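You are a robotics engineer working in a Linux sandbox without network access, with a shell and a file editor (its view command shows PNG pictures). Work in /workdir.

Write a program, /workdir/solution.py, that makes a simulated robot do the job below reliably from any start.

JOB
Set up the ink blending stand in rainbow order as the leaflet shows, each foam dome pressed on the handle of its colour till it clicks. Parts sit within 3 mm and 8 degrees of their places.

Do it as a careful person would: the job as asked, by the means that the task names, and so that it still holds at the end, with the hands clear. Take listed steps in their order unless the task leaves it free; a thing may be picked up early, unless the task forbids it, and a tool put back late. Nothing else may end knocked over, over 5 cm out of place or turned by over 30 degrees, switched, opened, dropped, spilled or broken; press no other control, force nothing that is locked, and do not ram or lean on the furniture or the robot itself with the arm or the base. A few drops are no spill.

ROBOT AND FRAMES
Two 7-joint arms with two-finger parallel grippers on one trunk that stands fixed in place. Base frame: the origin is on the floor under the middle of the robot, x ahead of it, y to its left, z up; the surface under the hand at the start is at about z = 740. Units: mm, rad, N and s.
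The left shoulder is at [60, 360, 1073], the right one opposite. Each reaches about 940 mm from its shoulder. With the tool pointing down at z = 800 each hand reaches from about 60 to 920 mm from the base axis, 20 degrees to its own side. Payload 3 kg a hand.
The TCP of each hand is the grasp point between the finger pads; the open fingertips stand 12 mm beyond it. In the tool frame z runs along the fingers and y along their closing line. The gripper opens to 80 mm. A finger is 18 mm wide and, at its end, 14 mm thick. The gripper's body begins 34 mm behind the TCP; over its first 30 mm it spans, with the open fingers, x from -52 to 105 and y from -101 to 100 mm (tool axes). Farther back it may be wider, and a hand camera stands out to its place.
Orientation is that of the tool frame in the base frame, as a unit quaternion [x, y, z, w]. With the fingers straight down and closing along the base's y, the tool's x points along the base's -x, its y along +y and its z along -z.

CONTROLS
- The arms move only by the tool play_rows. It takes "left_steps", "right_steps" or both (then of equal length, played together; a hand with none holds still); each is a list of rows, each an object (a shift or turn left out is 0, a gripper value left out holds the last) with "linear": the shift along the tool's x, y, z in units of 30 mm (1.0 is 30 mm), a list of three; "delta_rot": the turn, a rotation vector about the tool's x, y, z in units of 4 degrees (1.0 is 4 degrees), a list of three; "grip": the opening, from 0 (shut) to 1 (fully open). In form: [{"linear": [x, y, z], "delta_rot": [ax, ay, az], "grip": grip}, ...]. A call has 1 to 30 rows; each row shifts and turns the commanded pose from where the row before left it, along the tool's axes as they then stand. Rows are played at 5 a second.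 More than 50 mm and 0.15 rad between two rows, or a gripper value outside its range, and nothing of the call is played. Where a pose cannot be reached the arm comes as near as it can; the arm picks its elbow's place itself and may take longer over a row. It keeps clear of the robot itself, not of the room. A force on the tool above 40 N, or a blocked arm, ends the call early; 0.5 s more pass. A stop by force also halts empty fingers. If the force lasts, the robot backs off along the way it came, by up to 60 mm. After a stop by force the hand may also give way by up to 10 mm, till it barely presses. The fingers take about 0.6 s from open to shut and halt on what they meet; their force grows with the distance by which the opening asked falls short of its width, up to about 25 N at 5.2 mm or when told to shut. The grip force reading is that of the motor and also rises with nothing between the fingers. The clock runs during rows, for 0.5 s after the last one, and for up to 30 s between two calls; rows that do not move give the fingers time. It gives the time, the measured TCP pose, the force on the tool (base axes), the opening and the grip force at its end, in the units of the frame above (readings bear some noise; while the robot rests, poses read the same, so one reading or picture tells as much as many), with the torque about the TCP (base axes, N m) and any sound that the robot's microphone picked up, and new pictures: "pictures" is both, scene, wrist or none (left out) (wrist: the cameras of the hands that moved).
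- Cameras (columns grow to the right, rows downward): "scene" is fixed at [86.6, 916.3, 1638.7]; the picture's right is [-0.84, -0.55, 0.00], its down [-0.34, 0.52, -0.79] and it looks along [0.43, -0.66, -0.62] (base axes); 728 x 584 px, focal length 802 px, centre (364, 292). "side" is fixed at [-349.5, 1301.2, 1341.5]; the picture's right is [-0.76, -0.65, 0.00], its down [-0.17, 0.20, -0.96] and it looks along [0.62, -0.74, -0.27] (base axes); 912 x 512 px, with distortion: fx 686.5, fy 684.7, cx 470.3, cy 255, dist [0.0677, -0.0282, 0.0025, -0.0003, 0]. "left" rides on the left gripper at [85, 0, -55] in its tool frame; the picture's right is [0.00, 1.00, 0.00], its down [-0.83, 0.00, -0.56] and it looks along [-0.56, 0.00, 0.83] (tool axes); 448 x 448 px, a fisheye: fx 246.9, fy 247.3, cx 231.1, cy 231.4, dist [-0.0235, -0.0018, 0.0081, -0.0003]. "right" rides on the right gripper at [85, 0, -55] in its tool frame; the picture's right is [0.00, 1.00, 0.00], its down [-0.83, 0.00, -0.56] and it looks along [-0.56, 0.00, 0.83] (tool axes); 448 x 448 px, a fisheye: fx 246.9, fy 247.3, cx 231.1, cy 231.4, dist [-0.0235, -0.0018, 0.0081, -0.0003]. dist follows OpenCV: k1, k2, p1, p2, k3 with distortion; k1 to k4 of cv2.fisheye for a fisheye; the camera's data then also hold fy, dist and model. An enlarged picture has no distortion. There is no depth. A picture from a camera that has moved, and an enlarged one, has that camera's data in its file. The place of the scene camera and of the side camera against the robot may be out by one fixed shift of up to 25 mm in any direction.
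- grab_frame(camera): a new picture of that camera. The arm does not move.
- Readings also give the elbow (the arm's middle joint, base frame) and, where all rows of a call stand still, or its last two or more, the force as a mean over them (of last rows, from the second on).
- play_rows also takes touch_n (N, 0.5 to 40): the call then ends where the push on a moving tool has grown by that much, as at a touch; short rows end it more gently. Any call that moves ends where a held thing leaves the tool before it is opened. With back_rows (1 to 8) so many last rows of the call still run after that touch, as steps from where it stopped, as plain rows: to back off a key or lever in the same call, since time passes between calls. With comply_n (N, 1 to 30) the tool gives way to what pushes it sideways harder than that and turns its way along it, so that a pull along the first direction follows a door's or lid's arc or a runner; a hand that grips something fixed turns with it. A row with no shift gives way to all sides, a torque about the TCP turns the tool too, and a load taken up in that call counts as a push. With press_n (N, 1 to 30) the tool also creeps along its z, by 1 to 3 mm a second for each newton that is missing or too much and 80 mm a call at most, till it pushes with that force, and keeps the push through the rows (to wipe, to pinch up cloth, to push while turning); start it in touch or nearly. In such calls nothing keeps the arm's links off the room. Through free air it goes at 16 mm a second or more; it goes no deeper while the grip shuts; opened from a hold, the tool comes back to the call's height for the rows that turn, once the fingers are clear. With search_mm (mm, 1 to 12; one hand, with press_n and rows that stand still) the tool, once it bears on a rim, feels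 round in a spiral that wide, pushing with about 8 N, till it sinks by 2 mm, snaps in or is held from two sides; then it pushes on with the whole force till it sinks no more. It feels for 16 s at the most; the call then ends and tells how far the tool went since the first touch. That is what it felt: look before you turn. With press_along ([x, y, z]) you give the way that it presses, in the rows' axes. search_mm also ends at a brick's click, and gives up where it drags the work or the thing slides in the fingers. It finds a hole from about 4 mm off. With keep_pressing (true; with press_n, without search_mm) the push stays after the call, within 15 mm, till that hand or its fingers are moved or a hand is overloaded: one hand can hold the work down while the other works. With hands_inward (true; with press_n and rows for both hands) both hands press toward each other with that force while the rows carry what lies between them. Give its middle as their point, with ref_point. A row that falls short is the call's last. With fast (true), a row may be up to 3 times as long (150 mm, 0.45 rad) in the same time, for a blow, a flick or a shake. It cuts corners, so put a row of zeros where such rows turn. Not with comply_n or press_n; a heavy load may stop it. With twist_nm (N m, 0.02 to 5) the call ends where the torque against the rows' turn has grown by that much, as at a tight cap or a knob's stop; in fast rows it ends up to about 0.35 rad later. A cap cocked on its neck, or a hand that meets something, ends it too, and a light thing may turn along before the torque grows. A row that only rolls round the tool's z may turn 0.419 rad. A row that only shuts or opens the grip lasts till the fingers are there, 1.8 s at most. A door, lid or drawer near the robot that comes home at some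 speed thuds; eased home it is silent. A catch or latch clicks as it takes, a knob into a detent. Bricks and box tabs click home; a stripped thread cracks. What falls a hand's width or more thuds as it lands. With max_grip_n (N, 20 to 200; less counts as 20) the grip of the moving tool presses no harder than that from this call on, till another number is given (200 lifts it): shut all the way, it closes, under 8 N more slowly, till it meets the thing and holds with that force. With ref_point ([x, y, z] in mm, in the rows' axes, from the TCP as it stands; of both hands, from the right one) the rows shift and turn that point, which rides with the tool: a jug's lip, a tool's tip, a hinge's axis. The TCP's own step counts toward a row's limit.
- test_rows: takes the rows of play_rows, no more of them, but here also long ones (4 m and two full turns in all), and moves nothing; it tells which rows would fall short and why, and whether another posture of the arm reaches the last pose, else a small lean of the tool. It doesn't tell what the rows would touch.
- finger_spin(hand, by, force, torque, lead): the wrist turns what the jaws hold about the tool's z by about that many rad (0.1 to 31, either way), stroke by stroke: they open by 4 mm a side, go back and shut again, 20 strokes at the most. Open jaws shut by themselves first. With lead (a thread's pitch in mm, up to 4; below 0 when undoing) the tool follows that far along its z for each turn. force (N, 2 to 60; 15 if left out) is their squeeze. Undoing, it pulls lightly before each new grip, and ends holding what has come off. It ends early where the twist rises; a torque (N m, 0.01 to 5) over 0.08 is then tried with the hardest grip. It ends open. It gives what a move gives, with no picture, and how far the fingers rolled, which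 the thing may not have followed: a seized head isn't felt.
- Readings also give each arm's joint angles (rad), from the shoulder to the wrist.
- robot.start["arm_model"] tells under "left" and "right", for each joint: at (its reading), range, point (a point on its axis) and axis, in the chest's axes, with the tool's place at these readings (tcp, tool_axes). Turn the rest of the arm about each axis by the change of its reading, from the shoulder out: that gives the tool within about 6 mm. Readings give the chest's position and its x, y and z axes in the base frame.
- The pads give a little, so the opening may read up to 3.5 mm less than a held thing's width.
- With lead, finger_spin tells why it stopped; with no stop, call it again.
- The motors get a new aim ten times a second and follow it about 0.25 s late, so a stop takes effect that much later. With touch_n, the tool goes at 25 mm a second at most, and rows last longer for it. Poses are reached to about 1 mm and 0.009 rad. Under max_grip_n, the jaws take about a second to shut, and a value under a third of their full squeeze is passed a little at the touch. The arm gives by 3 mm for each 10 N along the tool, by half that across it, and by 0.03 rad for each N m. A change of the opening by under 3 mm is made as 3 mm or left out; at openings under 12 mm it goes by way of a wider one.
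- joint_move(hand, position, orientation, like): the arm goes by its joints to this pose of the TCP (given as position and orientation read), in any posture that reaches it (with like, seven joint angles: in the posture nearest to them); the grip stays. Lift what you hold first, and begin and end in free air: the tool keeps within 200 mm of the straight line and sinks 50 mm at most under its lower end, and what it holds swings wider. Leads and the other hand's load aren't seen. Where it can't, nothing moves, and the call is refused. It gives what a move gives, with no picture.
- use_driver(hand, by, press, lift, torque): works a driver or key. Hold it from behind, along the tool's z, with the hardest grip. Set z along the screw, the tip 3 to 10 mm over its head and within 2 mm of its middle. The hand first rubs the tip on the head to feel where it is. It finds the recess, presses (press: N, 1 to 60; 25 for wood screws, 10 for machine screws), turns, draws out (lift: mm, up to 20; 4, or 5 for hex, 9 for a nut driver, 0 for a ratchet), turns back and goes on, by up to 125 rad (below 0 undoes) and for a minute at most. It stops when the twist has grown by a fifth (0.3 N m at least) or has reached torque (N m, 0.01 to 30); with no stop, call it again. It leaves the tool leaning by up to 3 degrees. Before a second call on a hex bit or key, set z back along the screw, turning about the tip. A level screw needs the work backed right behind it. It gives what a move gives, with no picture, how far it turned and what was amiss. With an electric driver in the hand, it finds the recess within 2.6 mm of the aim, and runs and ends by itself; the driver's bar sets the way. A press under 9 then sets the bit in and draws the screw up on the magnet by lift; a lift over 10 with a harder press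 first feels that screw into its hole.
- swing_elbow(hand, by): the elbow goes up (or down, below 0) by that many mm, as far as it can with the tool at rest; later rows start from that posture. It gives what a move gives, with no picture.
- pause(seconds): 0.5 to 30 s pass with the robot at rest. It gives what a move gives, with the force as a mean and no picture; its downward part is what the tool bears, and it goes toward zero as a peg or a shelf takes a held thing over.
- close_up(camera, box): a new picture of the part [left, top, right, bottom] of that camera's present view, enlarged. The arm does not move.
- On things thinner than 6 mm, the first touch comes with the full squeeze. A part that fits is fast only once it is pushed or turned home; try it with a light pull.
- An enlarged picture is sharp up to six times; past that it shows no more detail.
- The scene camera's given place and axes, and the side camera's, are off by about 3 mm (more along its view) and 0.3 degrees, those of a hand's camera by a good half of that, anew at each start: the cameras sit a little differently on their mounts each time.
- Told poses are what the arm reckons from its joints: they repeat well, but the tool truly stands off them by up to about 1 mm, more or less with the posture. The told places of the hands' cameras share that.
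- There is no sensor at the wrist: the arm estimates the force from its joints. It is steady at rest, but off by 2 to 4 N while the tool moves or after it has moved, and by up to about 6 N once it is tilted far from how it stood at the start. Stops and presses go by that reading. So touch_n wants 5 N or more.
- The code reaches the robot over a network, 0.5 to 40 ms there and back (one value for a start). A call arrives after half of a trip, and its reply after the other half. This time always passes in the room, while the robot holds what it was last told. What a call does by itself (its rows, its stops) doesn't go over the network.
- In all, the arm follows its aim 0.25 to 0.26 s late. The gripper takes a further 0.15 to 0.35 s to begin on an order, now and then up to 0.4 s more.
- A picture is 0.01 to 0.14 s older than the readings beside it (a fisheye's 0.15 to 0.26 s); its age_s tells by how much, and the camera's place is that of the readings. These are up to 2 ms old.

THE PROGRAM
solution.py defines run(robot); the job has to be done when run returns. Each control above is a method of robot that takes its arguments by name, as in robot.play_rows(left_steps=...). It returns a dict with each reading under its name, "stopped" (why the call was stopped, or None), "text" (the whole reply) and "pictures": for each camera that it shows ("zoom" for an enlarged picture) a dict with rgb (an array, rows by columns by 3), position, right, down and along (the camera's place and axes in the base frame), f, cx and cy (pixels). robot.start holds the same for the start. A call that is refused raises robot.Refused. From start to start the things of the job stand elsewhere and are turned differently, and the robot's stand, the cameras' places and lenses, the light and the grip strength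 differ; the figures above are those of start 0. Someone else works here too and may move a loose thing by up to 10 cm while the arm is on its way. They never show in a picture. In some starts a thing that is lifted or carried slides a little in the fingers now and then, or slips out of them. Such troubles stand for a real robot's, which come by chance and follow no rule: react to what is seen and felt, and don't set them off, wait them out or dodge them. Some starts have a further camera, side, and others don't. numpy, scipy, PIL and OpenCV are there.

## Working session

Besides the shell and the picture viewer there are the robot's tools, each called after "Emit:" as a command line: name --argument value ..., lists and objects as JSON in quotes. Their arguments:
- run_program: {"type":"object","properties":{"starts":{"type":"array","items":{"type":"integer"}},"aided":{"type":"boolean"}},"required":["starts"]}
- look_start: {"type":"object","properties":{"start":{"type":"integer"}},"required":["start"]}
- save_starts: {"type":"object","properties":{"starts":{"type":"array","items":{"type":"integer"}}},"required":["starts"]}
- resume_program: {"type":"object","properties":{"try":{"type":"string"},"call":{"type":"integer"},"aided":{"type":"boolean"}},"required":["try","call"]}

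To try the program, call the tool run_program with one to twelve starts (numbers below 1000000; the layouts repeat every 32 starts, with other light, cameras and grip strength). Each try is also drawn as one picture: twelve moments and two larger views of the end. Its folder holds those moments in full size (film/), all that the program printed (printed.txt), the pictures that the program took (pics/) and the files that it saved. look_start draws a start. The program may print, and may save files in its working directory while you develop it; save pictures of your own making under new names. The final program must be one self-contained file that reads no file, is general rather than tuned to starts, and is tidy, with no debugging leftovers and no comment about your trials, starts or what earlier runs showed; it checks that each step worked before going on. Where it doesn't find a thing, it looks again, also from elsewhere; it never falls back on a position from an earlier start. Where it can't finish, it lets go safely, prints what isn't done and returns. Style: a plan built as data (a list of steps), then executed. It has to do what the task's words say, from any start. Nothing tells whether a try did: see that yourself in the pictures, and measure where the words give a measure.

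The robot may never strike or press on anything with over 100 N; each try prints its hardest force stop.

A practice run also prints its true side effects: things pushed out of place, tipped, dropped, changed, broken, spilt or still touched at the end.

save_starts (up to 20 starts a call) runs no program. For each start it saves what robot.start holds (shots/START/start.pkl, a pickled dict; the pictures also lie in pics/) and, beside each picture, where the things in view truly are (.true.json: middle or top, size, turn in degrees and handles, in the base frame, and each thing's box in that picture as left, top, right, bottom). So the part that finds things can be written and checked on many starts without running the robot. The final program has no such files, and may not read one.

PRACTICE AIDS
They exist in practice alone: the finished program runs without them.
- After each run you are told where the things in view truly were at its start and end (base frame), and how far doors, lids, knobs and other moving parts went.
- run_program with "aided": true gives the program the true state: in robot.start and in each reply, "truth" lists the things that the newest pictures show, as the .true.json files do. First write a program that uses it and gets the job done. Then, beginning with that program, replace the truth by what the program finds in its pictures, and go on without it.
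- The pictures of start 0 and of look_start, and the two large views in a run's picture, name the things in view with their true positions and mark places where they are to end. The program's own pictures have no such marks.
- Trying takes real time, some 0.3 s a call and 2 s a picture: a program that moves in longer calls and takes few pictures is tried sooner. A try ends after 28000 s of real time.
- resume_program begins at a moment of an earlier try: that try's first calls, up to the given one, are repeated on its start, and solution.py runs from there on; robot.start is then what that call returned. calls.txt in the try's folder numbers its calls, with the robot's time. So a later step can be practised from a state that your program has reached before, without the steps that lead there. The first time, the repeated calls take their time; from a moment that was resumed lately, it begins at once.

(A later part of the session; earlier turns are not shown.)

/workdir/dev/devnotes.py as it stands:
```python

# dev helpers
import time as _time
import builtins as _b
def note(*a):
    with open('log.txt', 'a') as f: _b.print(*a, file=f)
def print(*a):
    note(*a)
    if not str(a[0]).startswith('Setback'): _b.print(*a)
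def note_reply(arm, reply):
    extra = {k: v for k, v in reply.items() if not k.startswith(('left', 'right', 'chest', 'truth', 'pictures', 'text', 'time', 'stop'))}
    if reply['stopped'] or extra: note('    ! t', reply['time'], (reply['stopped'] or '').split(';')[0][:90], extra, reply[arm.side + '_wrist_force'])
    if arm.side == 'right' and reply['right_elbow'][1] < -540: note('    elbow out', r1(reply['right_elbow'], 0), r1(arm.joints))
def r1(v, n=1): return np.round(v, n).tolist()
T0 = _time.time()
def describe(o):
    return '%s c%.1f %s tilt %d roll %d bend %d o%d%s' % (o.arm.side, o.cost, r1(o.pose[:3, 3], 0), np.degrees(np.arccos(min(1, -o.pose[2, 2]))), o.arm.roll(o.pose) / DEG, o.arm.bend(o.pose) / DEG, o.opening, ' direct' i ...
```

```bash
cd /workdir && ls && wc -l src/*.py && cat build.py
```

```text
build.py
dev
old
pics
runs
shots
solution.py
src
start0
   122 src/00_head.py
   170 src/10_shapes.py
   345 src/20_vision.py
   310 src/30_world.py
   193 src/40_arm.py
   222 src/50_grasps.py
   639 src/60_job.py
  2001 total
import glob,sys
src=''.join(open(f).read() for f in sorted(glob.glob('/workdir/src/*.py')))
dev=src+open('/workdir/dev/devnotes.py').read()
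open('/workdir/dev/sol.py','w').write(dev)
if 'final' in sys.argv:
    open('/workdir/solution.py','w').write(''.join(l for l in src.splitlines(True) if not l.rstrip().endswith('# dev')).rstrip()+'\n')
elif len(sys.argv)>1: open('/workdir/solution.py','w').write(dev+''.join(open(a).read() for a in sys.argv[1:] if a!='dev'))
```

```bash
cd /workdir && cat src/00_head.py src/10_shapes.py src/20_vision.py
```

```text
"""Set up the ink blending stand: inks into the pockets, handles into the holes, domes onto the handles.

Lengths are in mm, angles in rad, and a pose is a 4 x 4 matrix in the base frame.
"""
from copy import copy
from dataclasses import dataclass, field, replace
from functools import cached_property
from itertools import product

import cv2
import numpy as np
from scipy.spatial.transform import Rotation

TABLE = 740.0
RAINBOW = ("red", "orange", "yellow", "green", "blue", "purple")
X, Y, Z = np.eye(3)
DOWN = np.diag([-1.0, 1.0, -1.0])
DEG = np.pi / 180


class Setback(Exception):
    """An attempt did not work out; the step is to be tried again from what is seen then."""


class Stuck(Setback):
    """An arm did not get to where it was sent."""


class NoWay(Setback):
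    """The hand cannot get at a part."""


class GiveUp(Exception):
    """The job cannot be carried on."""


# ---------------------------------------------------------------- geometry

def unit(v):
    return v / (np.linalg.norm(v, axis=-1, keepdims=True) + 1e-12)


def turn(vector):
    return Rotation.from_rotvec(vector).as_matrix()


def turn_between(first, second):
    """Rotation vector, in base axes, that takes one orientation to another."""
    return Rotation.from_matrix(second[:3, :3] @ first[:3, :3].T).as_rotvec()


def swing(a, b):
    """Rotation vector of the least turn that takes direction a to direction b."""
    axis = np.cross(a, b)
    size = np.linalg.norm(axis)
    return (axis / size if size > 1e-9 else X) * np.arctan2(size, np.dot(a, b))


def wrap(angle):
    return (angle + np.pi) % (2 * np.pi) - np.pi


def frame(place=(0, 0, 0), axes=np.eye(3)):
    pose = np.eye(4)
    pose[:3, :3], pose[:3, 3] = axes, place
    return pose


def shifted(pose, by):
    return frame(pose[:3, 3] + by, pose[:3, :3])


def at_height(pose, z):
    return shifted(pose, Z * (z - pose[2, 3]))


def carry(pose, points):
    return np.asarray(points, float) @ pose[:3, :3].T + pose[:3, 3]


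def tilt_of(pose):
    return np.arccos(np.clip(pose[2, 2], -1, 1))


def apart(first, second):
    return np.linalg.norm(first[:3, 3] - second[:3, 3])


def alike(first, second, distance, degrees):
    return apart(first, second) < distance and np.linalg.norm(turn_between(first, second)) < degrees * DEG


def pointed(pose, axis):
    """The pose swung about its origin till its z points along an axis."""
    return frame(pose[:3, 3], turn(swing(pose[:3, 2], axis)) @ pose[:3, :3])


def leant(pose, pivot, lean):
    """The pose turned about a point of its own by a rotation vector in its own axes."""
    return pose @ frame(pivot, turn(lean)) @ frame(-pivot)


def around(count, offset=0.0):
    """Level directions, evenly spread."""
    return turn(np.outer((np.arange(count) + offset) * 2 * np.pi / count, Z)) @ X


def grid(*axes):
    return np.stack(np.meshgrid(*axes, indexing="ij"), -1).astype(float)


def box_skin(low, high, spacing):
    """Points on the surface of a box."""
    points = grid(*[np.linspace(a, b, int(np.ceil((b - a) / spacing)) + 1) for a, b in zip(low, high)])
    points = points.reshape(-1, 3)
    return points[(np.isclose(points, low) | np.isclose(points, high)).any(1)]


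def box_depth(points, low, high):
    """How deep points lie in a box; below 0 outside."""
    return np.minimum(points - low, high - points).min(-1)


# ---------------------------------------------------------------- shapes

class Shape:
    """A body, described by the edges that a camera can see of it.

    An edge sample lies between two faces. It is seen where the body's outline runs through it or,
    if it is `lasting`, whenever one of its faces is well turned to the camera. At a `coloured` edge the
    body's colour ends in the direction `outward`; the other edges show by contrast alone.
    """
    RAY_STEPS = np.geomspace(0.8, 70, 18)[:, None]

    def __init__(self, depth, lumps):
        self.depth = depth
        self.lumps = lumps
        self.skin = np.concatenate(lumps)
        self.middle = (self.skin.min(0) + self.skin.max(0)) / 2
        self.samples = np.zeros((0, 17))
        self.steadiness = 0.0   # how much better a fit has to be if it is to turn the body

    def add(self, points, along, faces, outward=None, coloured=True):
        lasting = outward is not None
        columns = [points, along, *faces, outward if lasting else np.add(*faces), [lasting, coloured]]
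        block = np.hstack([np.broadcast_to(c, (len(points), np.shape(c)[-1])) for c in columns])
        self.samples = np.vstack([self.samples, block])

    def add_line(self, start, end, faces, spacing=3.0, **kind):
        count = max(1, round(np.linalg.norm(np.subtract(end, start)) / spacing))
        share = (np.arange(count)[:, None] + 0.5) / count
        self.add(start + share * np.subtract(end, start), np.subtract(end, start), faces, **kind)

    def add_circle(self, centre, radius, faces, outward=None, coloured=True):
        """Faces and outward direction are given as (radial, axial) pairs."""
        radial = around(max(20, round(2.6 * radius)))
        faces = [radial * r + Z * z for r, z in faces]
        outward = None if outward is None else radial * outward[0] + Z * outward[1]
        self.add(centre + radial * radius, np.cross(Z, radial), faces, outward, coloured)

    def edges(self, pose, eye):
        """Points of the edges seen from `eye`, their normals across the line of sight, and their kind."""
        local_eye = carry(np.linalg.inv(pose), eye)
        sight = unit(local_eye - self.samples[:, :3])
        first, second = ((self.samples[:, k:k + 3] * sight).sum(1) for k in (6, 9))
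        rows = self.samples[np.where(self.samples[:, 15] > 0, np.maximum(first, second) > 0.3, first * second < 0)]
        points, along, lasting, coloured = rows[:, :3], rows[:, 3:6], rows[:, 15] > 0, rows[:, 16] > 0
        ray = unit(points - local_eye)
        across = unit(np.cross(along, ray))
        side = np.sign((across * rows[:, 12:15]).sum(1))[:, None]
        march = ray[:, None] * self.RAY_STEPS
        hidden = (self.depth(points[:, None] - march) > 0.3).any(1)
        backed = (self.depth((points + across * side)[:, None] + march) > 0).any(1)
        seen = ~hidden & ~(backed & coloured & ~lasting)
        points = carry(pose, points[seen])
        normals = unit(np.cross(along[seen] @ pose[:3, :3].T, points - eye)) * side[seen]
        return points, normals, coloured[seen]


def lathe(profile, white):
    """A turned body from its (radius, height) profile; `white` lists the stretches without colour."""
    profile = np.array(profile, float)
    runs = unit(np.diff(profile, axis=0))
    normals = runs[:, ::-1] * [1, -1]
    heights = profile[1:-1, 1] + 1e-4 * np.arange(len(profile) - 2)

    def depth(points):
        z = points[..., 2]
        wall = np.interp(z, heights, profile[1:-1, 0]) - np.hypot(points[..., 0], points[..., 1])
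        return np.minimum(wall, np.minimum(z, profile[-1, 1] - z))

    lumps = [np.concatenate([around(32) * r + Z * z for r, z in np.linspace(a, b, 4)])
             for a, b in zip(profile, profile[1:])]
    shape = Shape(depth, lumps)
    for k, (start, end) in enumerate(zip(profile, profile[1:])):
        coloured = k not in white
        count = round(np.linalg.norm(end - start) / 2.5) if abs(normals[k, 1]) < 0.99 else 0
        faces = [around(48, half) * normals[k, 0] + Z * normals[k, 1] for half in (-0.5, 0.5)]
        for share in (np.arange(count) + 0.5) / max(count, 1):
            r, z = start + share * (end - start)
            shape.add(around(48) * r + Z * z, around(48) * runs[k, 0] + Z * runs[k, 1], faces, coloured=coloured)
        if k and coloured == (k - 1 not in white):
            shape.add_circle(Z * start[1], start[0], normals[k - 1:k + 1], coloured=coloured)
        elif k:
            outward = (runs[k - 1] + runs[k]) * (-1 if coloured else 1)
            shape.add_circle(Z * start[1], start[0], normals[k - 1:k + 1], outward)
    return shape


def quarter_turns():
    return [turn(Z * k * np.pi / 2) for k in range(4)]


def ink_shape():
    half, height, bevel, label = 18.0, 24.15, 2.0, 15.0
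    low, high = np.array([-half, -half, 0]), np.array([half, half, height])
    shape = Shape(lambda points: box_depth(points, low, high) - 0.3, [box_skin(low, high, 4)])
    inner = half - bevel
    for quarter in quarter_turns():
        out, side = quarter[:, 0], quarter[:, 1]
        bottom, top = out * inner + Z * bevel, out * inner + Z * (height - bevel)
        for start, end, a, b in ((bottom - side * inner, bottom + side * inner, out, -Z),
                                 (top - side * inner, top + side * inner, out, Z),
                                 (bottom + side * inner, top + side * inner, out, side)):
            fan = [a * np.cos(t) + b * np.sin(t) for t in np.linspace(0, np.pi / 2, 4)]
            for faces in zip(fan, fan[1:]):
                bulge = unit(np.add(*faces)) * bevel
                shape.add_line(start + bulge, end + bulge, faces)
        corner = out * label + Z * height
        shape.add_line(corner - side * label, corner + side * label, (Z, Z), outward=-out)
        seam = out * half + Z * 12
        shape.add_line(seam - side * inner, seam + side * inner, (out, out), outward=Z, coloured=False)
    return shape


def underside_shape(dome):
    """A dome by its white base, a ring around the socket."""
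    shape = Shape(dome.depth, dome.lumps)
    shape.add_circle(Z * 0, 15.83, [(0, -1), (0, -1)], (1, 0))
    shape.add_circle(Z * 0, 6.3, [(0, -1), (0, -1)], (-1, 0))
    return shape


def stand_shapes():
    """The stand by its outline, and by the marks on its top: edges, holes and pockets."""
    length, width, step, low, high = 164.75, 64.85, -1.85, 17.9, 28.0
    blocks = [np.array([[-length, -width, 0], [length, width, low]]),
              np.array([[-length, step, 0], [length, width, high]])]
    outline, marks = (Shape(lambda points: np.maximum(*[box_depth(points, *block) for block in blocks]),
                            [box_skin(*block, 8) for block in blocks]) for _ in range(2))
    section = np.array([[0, -width, 0], [0, width, 0], [0, width, high], [0, step, high],
                        [0, step, low], [0, -width, low]])
    for before, corner, after in zip(np.roll(section, 1, 0), section, np.roll(section, -1, 0)):
        face_before, face = unit(np.cross(corner - before, X)), unit(np.cross(after - corner, X))
        lines = [(corner - X * length, corner + X * length, (face_before, face))]
        lines += [(corner + end * length, after + end * length, (face, end)) for end in (X, -X)]
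        for start, end, faces in lines:
            outline.add_line(start, end, faces, 6)
            if min(start[2], end[2]) > 0 and max(f[2] for f in faces) > 0.5:
                marks.add_line(start, end, faces, 6, outward=np.add(*faces), coloured=False)
    for x in COLUMNS:
        marks.add_circle(np.array([x, ROW, high]), 10.52, [(0, 1), (0, 1)], (1, 0), coloured=False)
        for quarter in quarter_turns():
            middle, side = quarter[:, 0] * 18.8 + [x, -ROW, low], quarter[:, 1] * 16.8
            marks.add_line(middle - side, middle + side, (Z, Z), 4, outward=quarter[:, 0], coloured=False)
    return {"stand": outline, "marks": marks}


def board_shape(rails=()):
    half, rail = np.array([109.5, 112, 0]), np.array([17, 100, 0])
    blocks = [np.array([-half, half + Z * 9])] + [X * x + np.array([-rail, rail + Z * 24.5]) for x in rails]
    shape = Shape(lambda points: np.max([box_depth(points, *block) for block in blocks], 0),
                  [box_skin(*block, 8) for block in blocks])
    for quarter, (z, face) in product(quarter_turns(), ((0, -Z), (9, Z))):
        out, side = quarter[:, 0], quarter[:, 1]
        shape.add_line((out - side) * half + Z * z, (out + side) * half + Z * z, (out, face), 6)
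    for x, y in product(rails, (-68, 0, 68)):
        shape.add_circle(np.array([x, y, 24.5]), 10.5, [(0, 1), (0, 1)], (1, 0), coloured=False)
    return shape


RAILS = (10.5, 73.5)
COLUMNS, ROW = np.arange(-130, 131, 52), 34     # x of the stand's six places; y of its holes, and -y of its pockets
SHAPES = {
    **stand_shapes(), "board": board_shape(), "rack": board_shape(RAILS), "ink": ink_shape(),
    "handle": lathe([(0, 0), (8.35, 0), (9.64, 1.1), (9.91, 24), (7.41, 35.3), (7.97, 43.3), (15.77, 50.5),
                     (15.77, 61.75), (15.52, 62), (6.06, 62), (6.06, 67.1), (4.7, 68.5), (0, 68.5)], white=(9, 10, 11)),
    "dome": lathe([(0, 0), (15.83, 0), (15.83, 7.18), (15.9, 13.9), (13.4, 18.9), (7.5, 22), (0.5, 23), (0, 23)],
                  white=(0, 1)),
}
SHAPES["underside"] = underside_shape(SHAPES["dome"])
SHAPES["dome"].steadiness = SHAPES["underside"].steadiness = 0.12

# ---------------------------------------------------------------- pictures

# Hue range in degrees, saturation range and least brightness, with the table's top taken as white.
TINTS = {
    "red": (-15, 13, 0.38, 2, 0.1), "orange": (13, 33, 0.62, 2, 0.45), "yellow": (40, 62, 0.54, 2, 0.3),
    "green": (85, 170, 0.28, 2, 0.1), "blue": (195, 240, 0.32, 2, 0.1), "purple": (245, 305, 0.27, 2, 0.1),
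    "stand": (18, 40, 0.42, 0.72, 0.15), "board": (20, 44, 0.20, 0.43, 0.45),
}
FISHEYE_RADIUS = 238
HAND_BODY = [box_skin((-21, y, -75), (22, y + 26, -33), 13) for y in range(-104, 104, 26)]
FINGER = [box_skin((-9, 0, -6), (9, 14, 12), 9),
          np.vstack([box_skin((-9, 7, -7), (9, 15, -5), 9), box_skin((-11, 11, -34), (11, 26, -22), 8)])]


def finger_lumps(opening):
    return [(lump + Y * opening / 2) * [1, side, 1] for lump in FINGER for side in (1, -1)]


def sample(image, pixels):
    """Bilinear look-up at an array of (column, row) pairs; 0 outside the picture."""
    pixels = np.asarray(pixels, np.float32) - 0.5
    return cv2.remap(image, pixels, None, cv2.INTER_LINEAR, borderMode=cv2.BORDER_CONSTANT)


class View:
    """One picture of a hand's camera, white-balanced, with what is needed to project into it."""

    def __init__(self, picture, tool, opening, offset, white):
        self.picture, self.tool, self.opening = picture, tool, opening
        self.axes = np.array([picture["right"], picture["down"], picture["along"]])
        self.eye = picture["position"] + tool[:3, :3] @ offset
        self.rgb = (picture["rgb"] / white).astype(np.float32)
        self.hsv = cv2.cvtColor(self.rgb, cv2.COLOR_RGB2HSV)
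        self.fisheye = picture.get("model") == "fisheye"
        self.centre = np.array([picture["cx"], picture["cy"]])
        self.focal = np.array([picture["f"], picture.get("fy", picture["f"])])
        self.masks, self.solid = {}, None
        rows, columns = np.indices(self.rgb.shape[:2])
        lens = np.hypot(columns - self.centre[0], rows - self.centre[1]) < FISHEYE_RADIUS
        self.open = (lens | (not self.fisheye)).astype(np.float32)
        self.past_body = self.open = self.clear_of(carry(tool, lump) for lump in HAND_BODY)
        self.open = self.clear_of(carry(tool, lump) for lump in finger_lumps(opening))
< truncated lines 336-356 >
...in lumps:
            outline = cv2.convexHull(np.clip(self.project(lump), -2e4, 2e4).astype(np.int32))
            cv2.fillConvexPoly(clear, outline, 0)
        return clear

    def hiding(self, cover, solid=None):
        """This view without what some lumps cover, and without the points that `solid` tells to be buried."""
        view = copy(self)
        view.open, view.solid = self.clear_of(cover), solid
        return view

    def of_held(self):
        """This view for a part that is between the fingers."""
        view = copy(self)
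        view.open, view.solid = self.past_body, self.in_fingers
        return view

    def in_fingers(self, points):
        """Which points lie in the fingers or in the shade right beside their pads."""
        x, y, z = np.moveaxis(carry(np.linalg.inv(self.tool), points), -1, 0)
        return (np.abs(x) < 10.5) & (np.abs(y) > self.opening / 2 - 2) & (z < 13.5)

    def sees(self, point):
        return sample(self.open, self.project(point)[None, None])[0, 0] > 0.9

    def shows(self, tint, point):
        """Whether the tint is within a few mm of where a point appears."""
        pixels = self.project(point + grid(*[np.arange(-6, 7, 3)] * 3).reshape(1, -1, 3))
        return sample(self.mask(tint), pixels).mean() > 0.08

    def mask(self, tint):
        """How much each pixel, from 0 to 1, has this tint; white is a step of about 1 over its surroundings."""
        if tint == "white":
            return np.log(self.rgb.min(-1) + 0.02) / 0.3
        if tint not in self.masks:
            first, last, pale, deep, dark = TINTS[tint]
            hue, saturation, value = cv2.split(self.hsv)
            off_hue = np.abs((hue - (first + last) / 2 + 180) % 360 - 180) - (last - first) / 2
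            margin = np.minimum.reduce([-off_hue / 5, (saturation - pale) / 0.12,
                                        (deep - saturation) / 0.12, (value - dark) / 0.1])
            self.masks[tint] = np.clip(margin + 0.5, 0, 1)
        return self.masks[tint]


# ---------------------------------------------------------------- fitting shapes to pictures

LOOSE = np.array([8, 8, 8, 0.3, 0.3, 0.3])
FLAT = np.array([8, 8, 2, 0.004, 0.004, 0.2])
ON_TABLE = np.array([8, 8, 0.01, 1e-4, 1e-4, 0.2])
UNTURNED = np.array([8, 8, 8, 1e-4, 1e-4, 1e-4])
FINE = (3, 2, 2, 1.2, 1.2, 0.8)


def contrast_of(first, second):
    return np.linalg.norm(first - second, axis=-1) / (np.linalg.norm(first + second, axis=-1) / 2 + 0.3)


def measure_edges(shape, tint, pose, view, reach):
    """Look across each edge for where it is in the picture.

    Returns points, normals, offsets along the normals, strengths (0 to 1), kinds and mm per pixel.
    """
    points, normals, coloured = shape.edges(pose, view.eye)
    pixel = np.linalg.norm(pose[:3, 3] - view.eye) / view.focal[0]
    if len(points):
        pixel = np.median(np.linalg.norm(points - view.eye, axis=1)) / view.focal[0]
        rim = view.project(points[:, None] + normals[:, None] * (np.array([[-2.5], [0], [2.5]]) * pixel))
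        keep = (sample(view.open, rim).min(1) > 0.9) & (coloured | (reach <= max(2.5, 2.5 * pixel)))
        if view.solid:
            sight = points[:, None] + unit(view.eye - points)[:, None] * np.arange(0, 40, 4)[:, None]
            keep &= ~view.solid(sight).any(1)
        points, normals, coloured = points[keep], normals[keep], coloured[keep]
    if not len(points):
        return points, normals, np.zeros(0), np.zeros(0), coloured, pixel
    step = max(0.8 * pixel, reach / 12)
    span = int(np.ceil(reach / step))
    offsets = np.arange(-span - 3, span + 4) * step
    pixels = view.project(points[:, None] + normals[:, None] * offsets[:, None])
    rgb, mask, free = sample(view.rgb, pixels), sample(view.mask(tint), pixels), sample(view.open, pixels) > 0.9

    def drop(values):
        return (values[:, 1:-5] + values[:, 2:-4] - values[:, 4:-2] - values[:, 5:-1]) / 2

    contrast = np.linalg.norm(drop(rgb), axis=-1) / (np.linalg.norm(rgb[:, 3:-3], axis=-1) + 0.3)
    strength = np.where(coloured[:, None], drop(mask), contrast / (contrast + 0.12))
    strength = np.clip(strength, 0, 1) * (free[:, 1:-5] & free[:, 5:-1])
    best = np.argmax(strength * (contrast + 0.1) * np.exp(-0.5 * (offsets[3:-3] / reach) ** 2), 1)
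    index = np.arange(len(points))
    near = rgb[index[:, None], best[:, None] + np.arange(7)]
    inner, outer = near[:, :2].mean(1, keepdims=True), near[:, -2:].mean(1, keepdims=True)
    share = ((near[:, 1:-1] - outer) * (inner - outer)).sum(-1) / (((inner - outer) ** 2).sum(-1) + 1e-6)
    found = offsets[best + 3] + (np.clip(share, 0, 1).sum(1) - 2.5) * step
    return points, normals, found, strength[index, best], coloured, pixel


def fit(shape, tint, pose, views, reaches, slack):
    """Refine a pose on the edges in the views, looking less far in each round.

    `slack` tells how far (three shifts, three turns) the pose may be off. Returns the pose and its support:
    the share of the edges (of the coloured ones, if it has any) that are where it puts them.
    """
    stiffness = np.diag(1 / np.square(slack))
    moved, support = np.zeros(6), 0.0
    for reach in reaches:
        middle = carry(pose, shape.middle)
        rows = []
        for view in views:
            points, normals, found, strength, coloured, pixel = measure_edges(shape, tint, pose, view, reach)
            rows.append(np.column_stack([normals, np.cross(points - middle, normals), found, strength, coloured,
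                                         np.full(len(found), pixel)]))
        rows = np.vstack(rows)
        if len(rows) < 12:
            return pose, 0.0
        slopes, (found, strength, coloured, pixel) = rows[:, :6], rows[:, 6:].T
        trust = strength ** 2 / (pixel ** 2 + 0.2 ** 2)
        change = np.zeros(6)
        for width in (1.0, 0.5, 0.25, 0.2):
            scale = np.maximum(reach * width, 0.7 * pixel)
            weighted = slopes.T * (trust / (1 + ((found - slopes @ change) / scale) ** 2) ** 2)
            change = np.linalg.solve(weighted @ slopes + stiffness, weighted @ found - stiffness @ moved)
        moved += change
        pose = frame(middle + change[:3], turn(change[3:])) @ frame(-middle) @ pose
        hit = np.abs(found - slopes @ change) < np.maximum(1.2 * pixel, 0.7)
        counted = coloured if coloured.any() else np.ones(len(rows))
        support = (np.minimum(strength * 2, 1) * hit * counted).sum() / max(counted.sum(), 12 if coloured.any() else 50)
    return pose, support


def best_fit(shape, tint, starts, view, reaches, likely):
    """Of the fits from several starts the one whose edges agree most closely; `likely` is an axis that is favoured."""
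    def merit(result):
        _, _, found, strength, coloured, _ = measure_edges(shape, tint, result[0], view, 0.8)
        hits = np.minimum(strength * 2, 1) * np.exp(-(found / 0.35) ** 2)
        return (((hits - 0.3) / np.where(coloured, 55, 40)).sum()
                + 0.08 * (unit(result[0][:3, 2]) @ likely > np.cos(7 * DEG)))

    free = max((fit(shape, tint, start, [view], reaches, LOOSE) for start in starts), key=merit)
    steady = fit(shape, tint, starts[0], [view], reaches, UNTURNED)
    return steady if merit(steady) + shape.steadiness > merit(free) else free


def search(shape, tint, poses, extent, views):
    """Each pose slid, by up to `extent` along the three axes, to where its outline fits best; the best first."""
    shifts = grid(*[np.arange(-most, most + 1, 3.5) for most in extent]).reshape(-1, 3)
    found = []
    for pose in poses:
        middle = carry(pose, shape.middle)
        gain, count = np.zeros(len(shifts)), 10.0
        for view in views:
            points, normals, coloured = shape.edges(pose, view.eye)
            points, normals = points[coloured][::2], normals[coloured][::2]
            if len(points):
                slide = (view.project(middle + shifts) - view.project(middle))[:, None]
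                inner, outer = (view.project(points + normals * gap) + slide for gap in (-2.2, 2.2))
                mask, free = view.mask(tint), sample(view.open, outer)
                gain += (np.clip(sample(mask, inner) - sample(mask, outer), -1, 1) * free).sum(1)
                count += free.sum(1)
        found.append(((gain / count).max(), shifted(pose, shifts[np.argmax(gain / count)])))
    return [pose for _, pose in sorted(found, key=lambda pair: -pair[0])]


def fit_any_way_up(shape, tint, turns, centre, views):
    """Pose and support of a shape that lies near `centre`, turned about like one of `turns`."""
    def merit(result):
        edges = [measure_edges(shape, tint, result[0], view, 2.5)[2:5] for view in views]
        return sum((np.minimum(strength * 2, 1) * np.exp(-(found / 1.8) ** 2) - 0.5)[coloured].sum()
                   for found, strength, coloured in edges)

    starts = search(shape, tint, [frame(centre - axes @ shape.middle, axes) for axes in turns], (7, 7, 7), views)[:8]
    starts += [leant(start, shape.middle, X * np.pi) for start in starts]
    return max((fit(shape, tint, start, views, (6, 5, 4) + FINE, LOOSE) for start in starts), key=merit)


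def along_sight(pose, eye, point, normal, level):
    """The pose slid along the line of sight, which a picture tells least well, till one of its points
    is near the plane in which it is expected."""
    point = carry(pose, point)
    sight = unit(point - eye)
    slide = (level - point @ normal) / (sight @ normal)
    return shifted(pose, sight * slide * 0.7) if abs(slide) < 6 else pose


def slide_onto_marks(shape, pose, views, radius):
    """The pose slid sideways to where the edges of a shape without colour show the most contrast."""
    steps = np.arange(-radius, radius + 0.1, 1.0)
    shifts = grid(steps, steps, [0]).reshape(-1, 1, 3)
    gain, count = np.zeros(len(shifts)), 20.0
    for view in views:
        points, normals, _ = shape.edges(pose, view.eye)
        gaps = normals * np.maximum(1.2 * np.linalg.norm(points - view.eye, axis=1) / view.focal[0], 0.8)[:, None]
        inner, outer = (view.project(points + shifts + gap) for gap in (-gaps, gaps))
        contrast = contrast_of(sample(view.rgb, inner), sample(view.rgb, outer))
        free = np.minimum(sample(view.open, inner), sample(view.open, outer)) > 0.9
        gain += (free * contrast / (contrast + 0.12)).sum(1)
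        count += free.sum(1)
    return shifted(pose, shifts[np.argmax(gain / count), 0])


def fit_marks(shape, pose, views):
    """Pose and support of a flat shape without colour, and how many of the edges found fix it along its x and y."""
    pose, support = fit(shape, "stand", pose, views, (2.5, 2, 1.2, 0.8), FLAT)
    counts = np.zeros(2)
    for view in views:
        _, normals, found, strength, _, pixel = measure_edges(shape, "stand", pose, view, 0.8)
        hits = np.minimum(strength * 2, 1) * (np.abs(found) < max(1.2 * pixel, 0.7))
        crosswise = (normals @ pose[:3, 0]) ** 2
        counts += hits @ crosswise, hits @ (1 - crosswise)
    return pose, support, counts


def mosaic(views, layers, places):
    """Mean of picture layers over the views at a grid of places; near views count most."""
    total, weights = 0.0, 1e-3
    for view in views:
        pixels = view.project(places)
        weight = sample(view.open, pixels) / (1 + (np.linalg.norm(places - view.eye, axis=-1) / 450) ** 6)
        total = total + np.array([sample(layer, pixels) for layer in layers(view)]) * weight
        weights = weights + weight
    return total / weights, weights


def white_rings(views, places):
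    """Evidence, from 0 to 1, for a white ring with a dark middle at each place of a grid with 4 mm cells."""
    evidence = np.zeros(places.shape[:2])
    for view in views:
        pixels = view.project(places)
        light = sample(view.mask("white"), pixels)
        ring, outside = (np.array([np.roll(light, np.rint(out[:2] * cells).astype(int), (0, 1)) for out in around(8)])
                         for cells in (2.8, 5.3))
        score = np.clip(ring - outside, -1, 1).mean(0) * np.clip(ring.min(0) - light, 0, 1)
        evidence = np.maximum(evidence, score * cv2.erode(sample(view.open, pixels), np.ones((5, 5))))
    return cv2.GaussianBlur(evidence, (0, 0), 0.7)


def peaks_of(votes, least):
    """Indices of the highest peaks of a grid, the highest first."""
    peaks = np.argwhere((votes == cv2.dilate(votes, np.ones((9, 9)))) & (votes > least))
    return sorted(map(tuple, peaks), key=lambda peak: -votes[peak])[:8]


def best_rectangle(evidence, places, size, rim, yaws):
    """Pose on the table of the rectangle that has the most evidence inside and the least in its rim."""
    cell = places[1, 0, 0] - places[0, 0, 0]
    steps = np.arange(-round(max(size) * 0.8 / cell), round(max(size) * 0.8 / cell) + 1) * cell
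    best = (-np.inf, None)
    for yaw in yaws:
        local = np.abs(grid(steps, steps, [0])[:, :, 0] @ turn(Z * yaw))[..., :2] - np.divide(size, 2)
        inside, wider = (np.clip(0.5 - (local - margin).max(-1) / cell, 0, 1) for margin in (0, rim))
        kernel = inside / inside.sum() - (wider - inside) / (wider - inside).sum()
        score = cv2.filter2D(evidence.astype(np.float32), -1, kernel, borderType=cv2.BORDER_CONSTANT)
        if score.max() > best[0]:
            x, y, _ = places.reshape(-1, 3)[score.argmax()]
            best = (score.max(), frame((x, y, TABLE), turn(Z * yaw)))
    return best


def table_white(pictures):
    """The colour of the bare table, which fills most of the upper part of a hand's picture."""
    pixels = np.concatenate([p["rgb"][15:130, 110:350].reshape(-1, 3) for p in pictures]).astype(float) + 1
    blueness = pixels[:, 2] / pixels[:, 0]
    return np.median(pixels[blueness > np.median(blueness) - 0.08], 0)


def camera_offset(views):
    """How far the camera sits off its told place, in tool axes, judged by the two open finger pads."""
    view = views[0]
    brightest = np.max([cv2.GaussianBlur(v.rgb.mean(-1), (0, 0), 0.7) for v in views], 0)
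    across, pads = np.zeros((3, 3)), np.zeros(3)
    for side in (1, -1):
        pad = np.array([2.1, side * (view.opening / 2 + 4), 1.2])
        corner = view.project(carry(view.tool, pad)).astype(int) - 42
        patch = brightest[corner[1]:corner[1] + 84, corner[0]:corner[0] + 84]
        dark = np.clip((1.9 - patch / np.median(patch[36:48, 36:48])) / 0.5 + 0.5, 0, 1)
        labels = cv2.connectedComponents((dark > 0).astype(np.uint8))[1]
        dark = dark * (labels == np.bincount(labels[36:48, 36:48].ravel()).argmax())
        pixel = corner + 0.5 + (np.indices(dark.shape)[::-1] * dark).sum((1, 2)) / dark.sum()
        ray = view.ray(pixel) @ view.tool[:3, :3]
        across += np.eye(3) - np.outer(ray, ray)
        pads += (np.eye(3) - np.outer(ray, ray)) @ pad
    offset = np.linalg.solve(across, pads) - carry(np.linalg.inv(view.tool), view.eye)
    return offset if np.linalg.norm(offset) < 8 else np.zeros(3)
```

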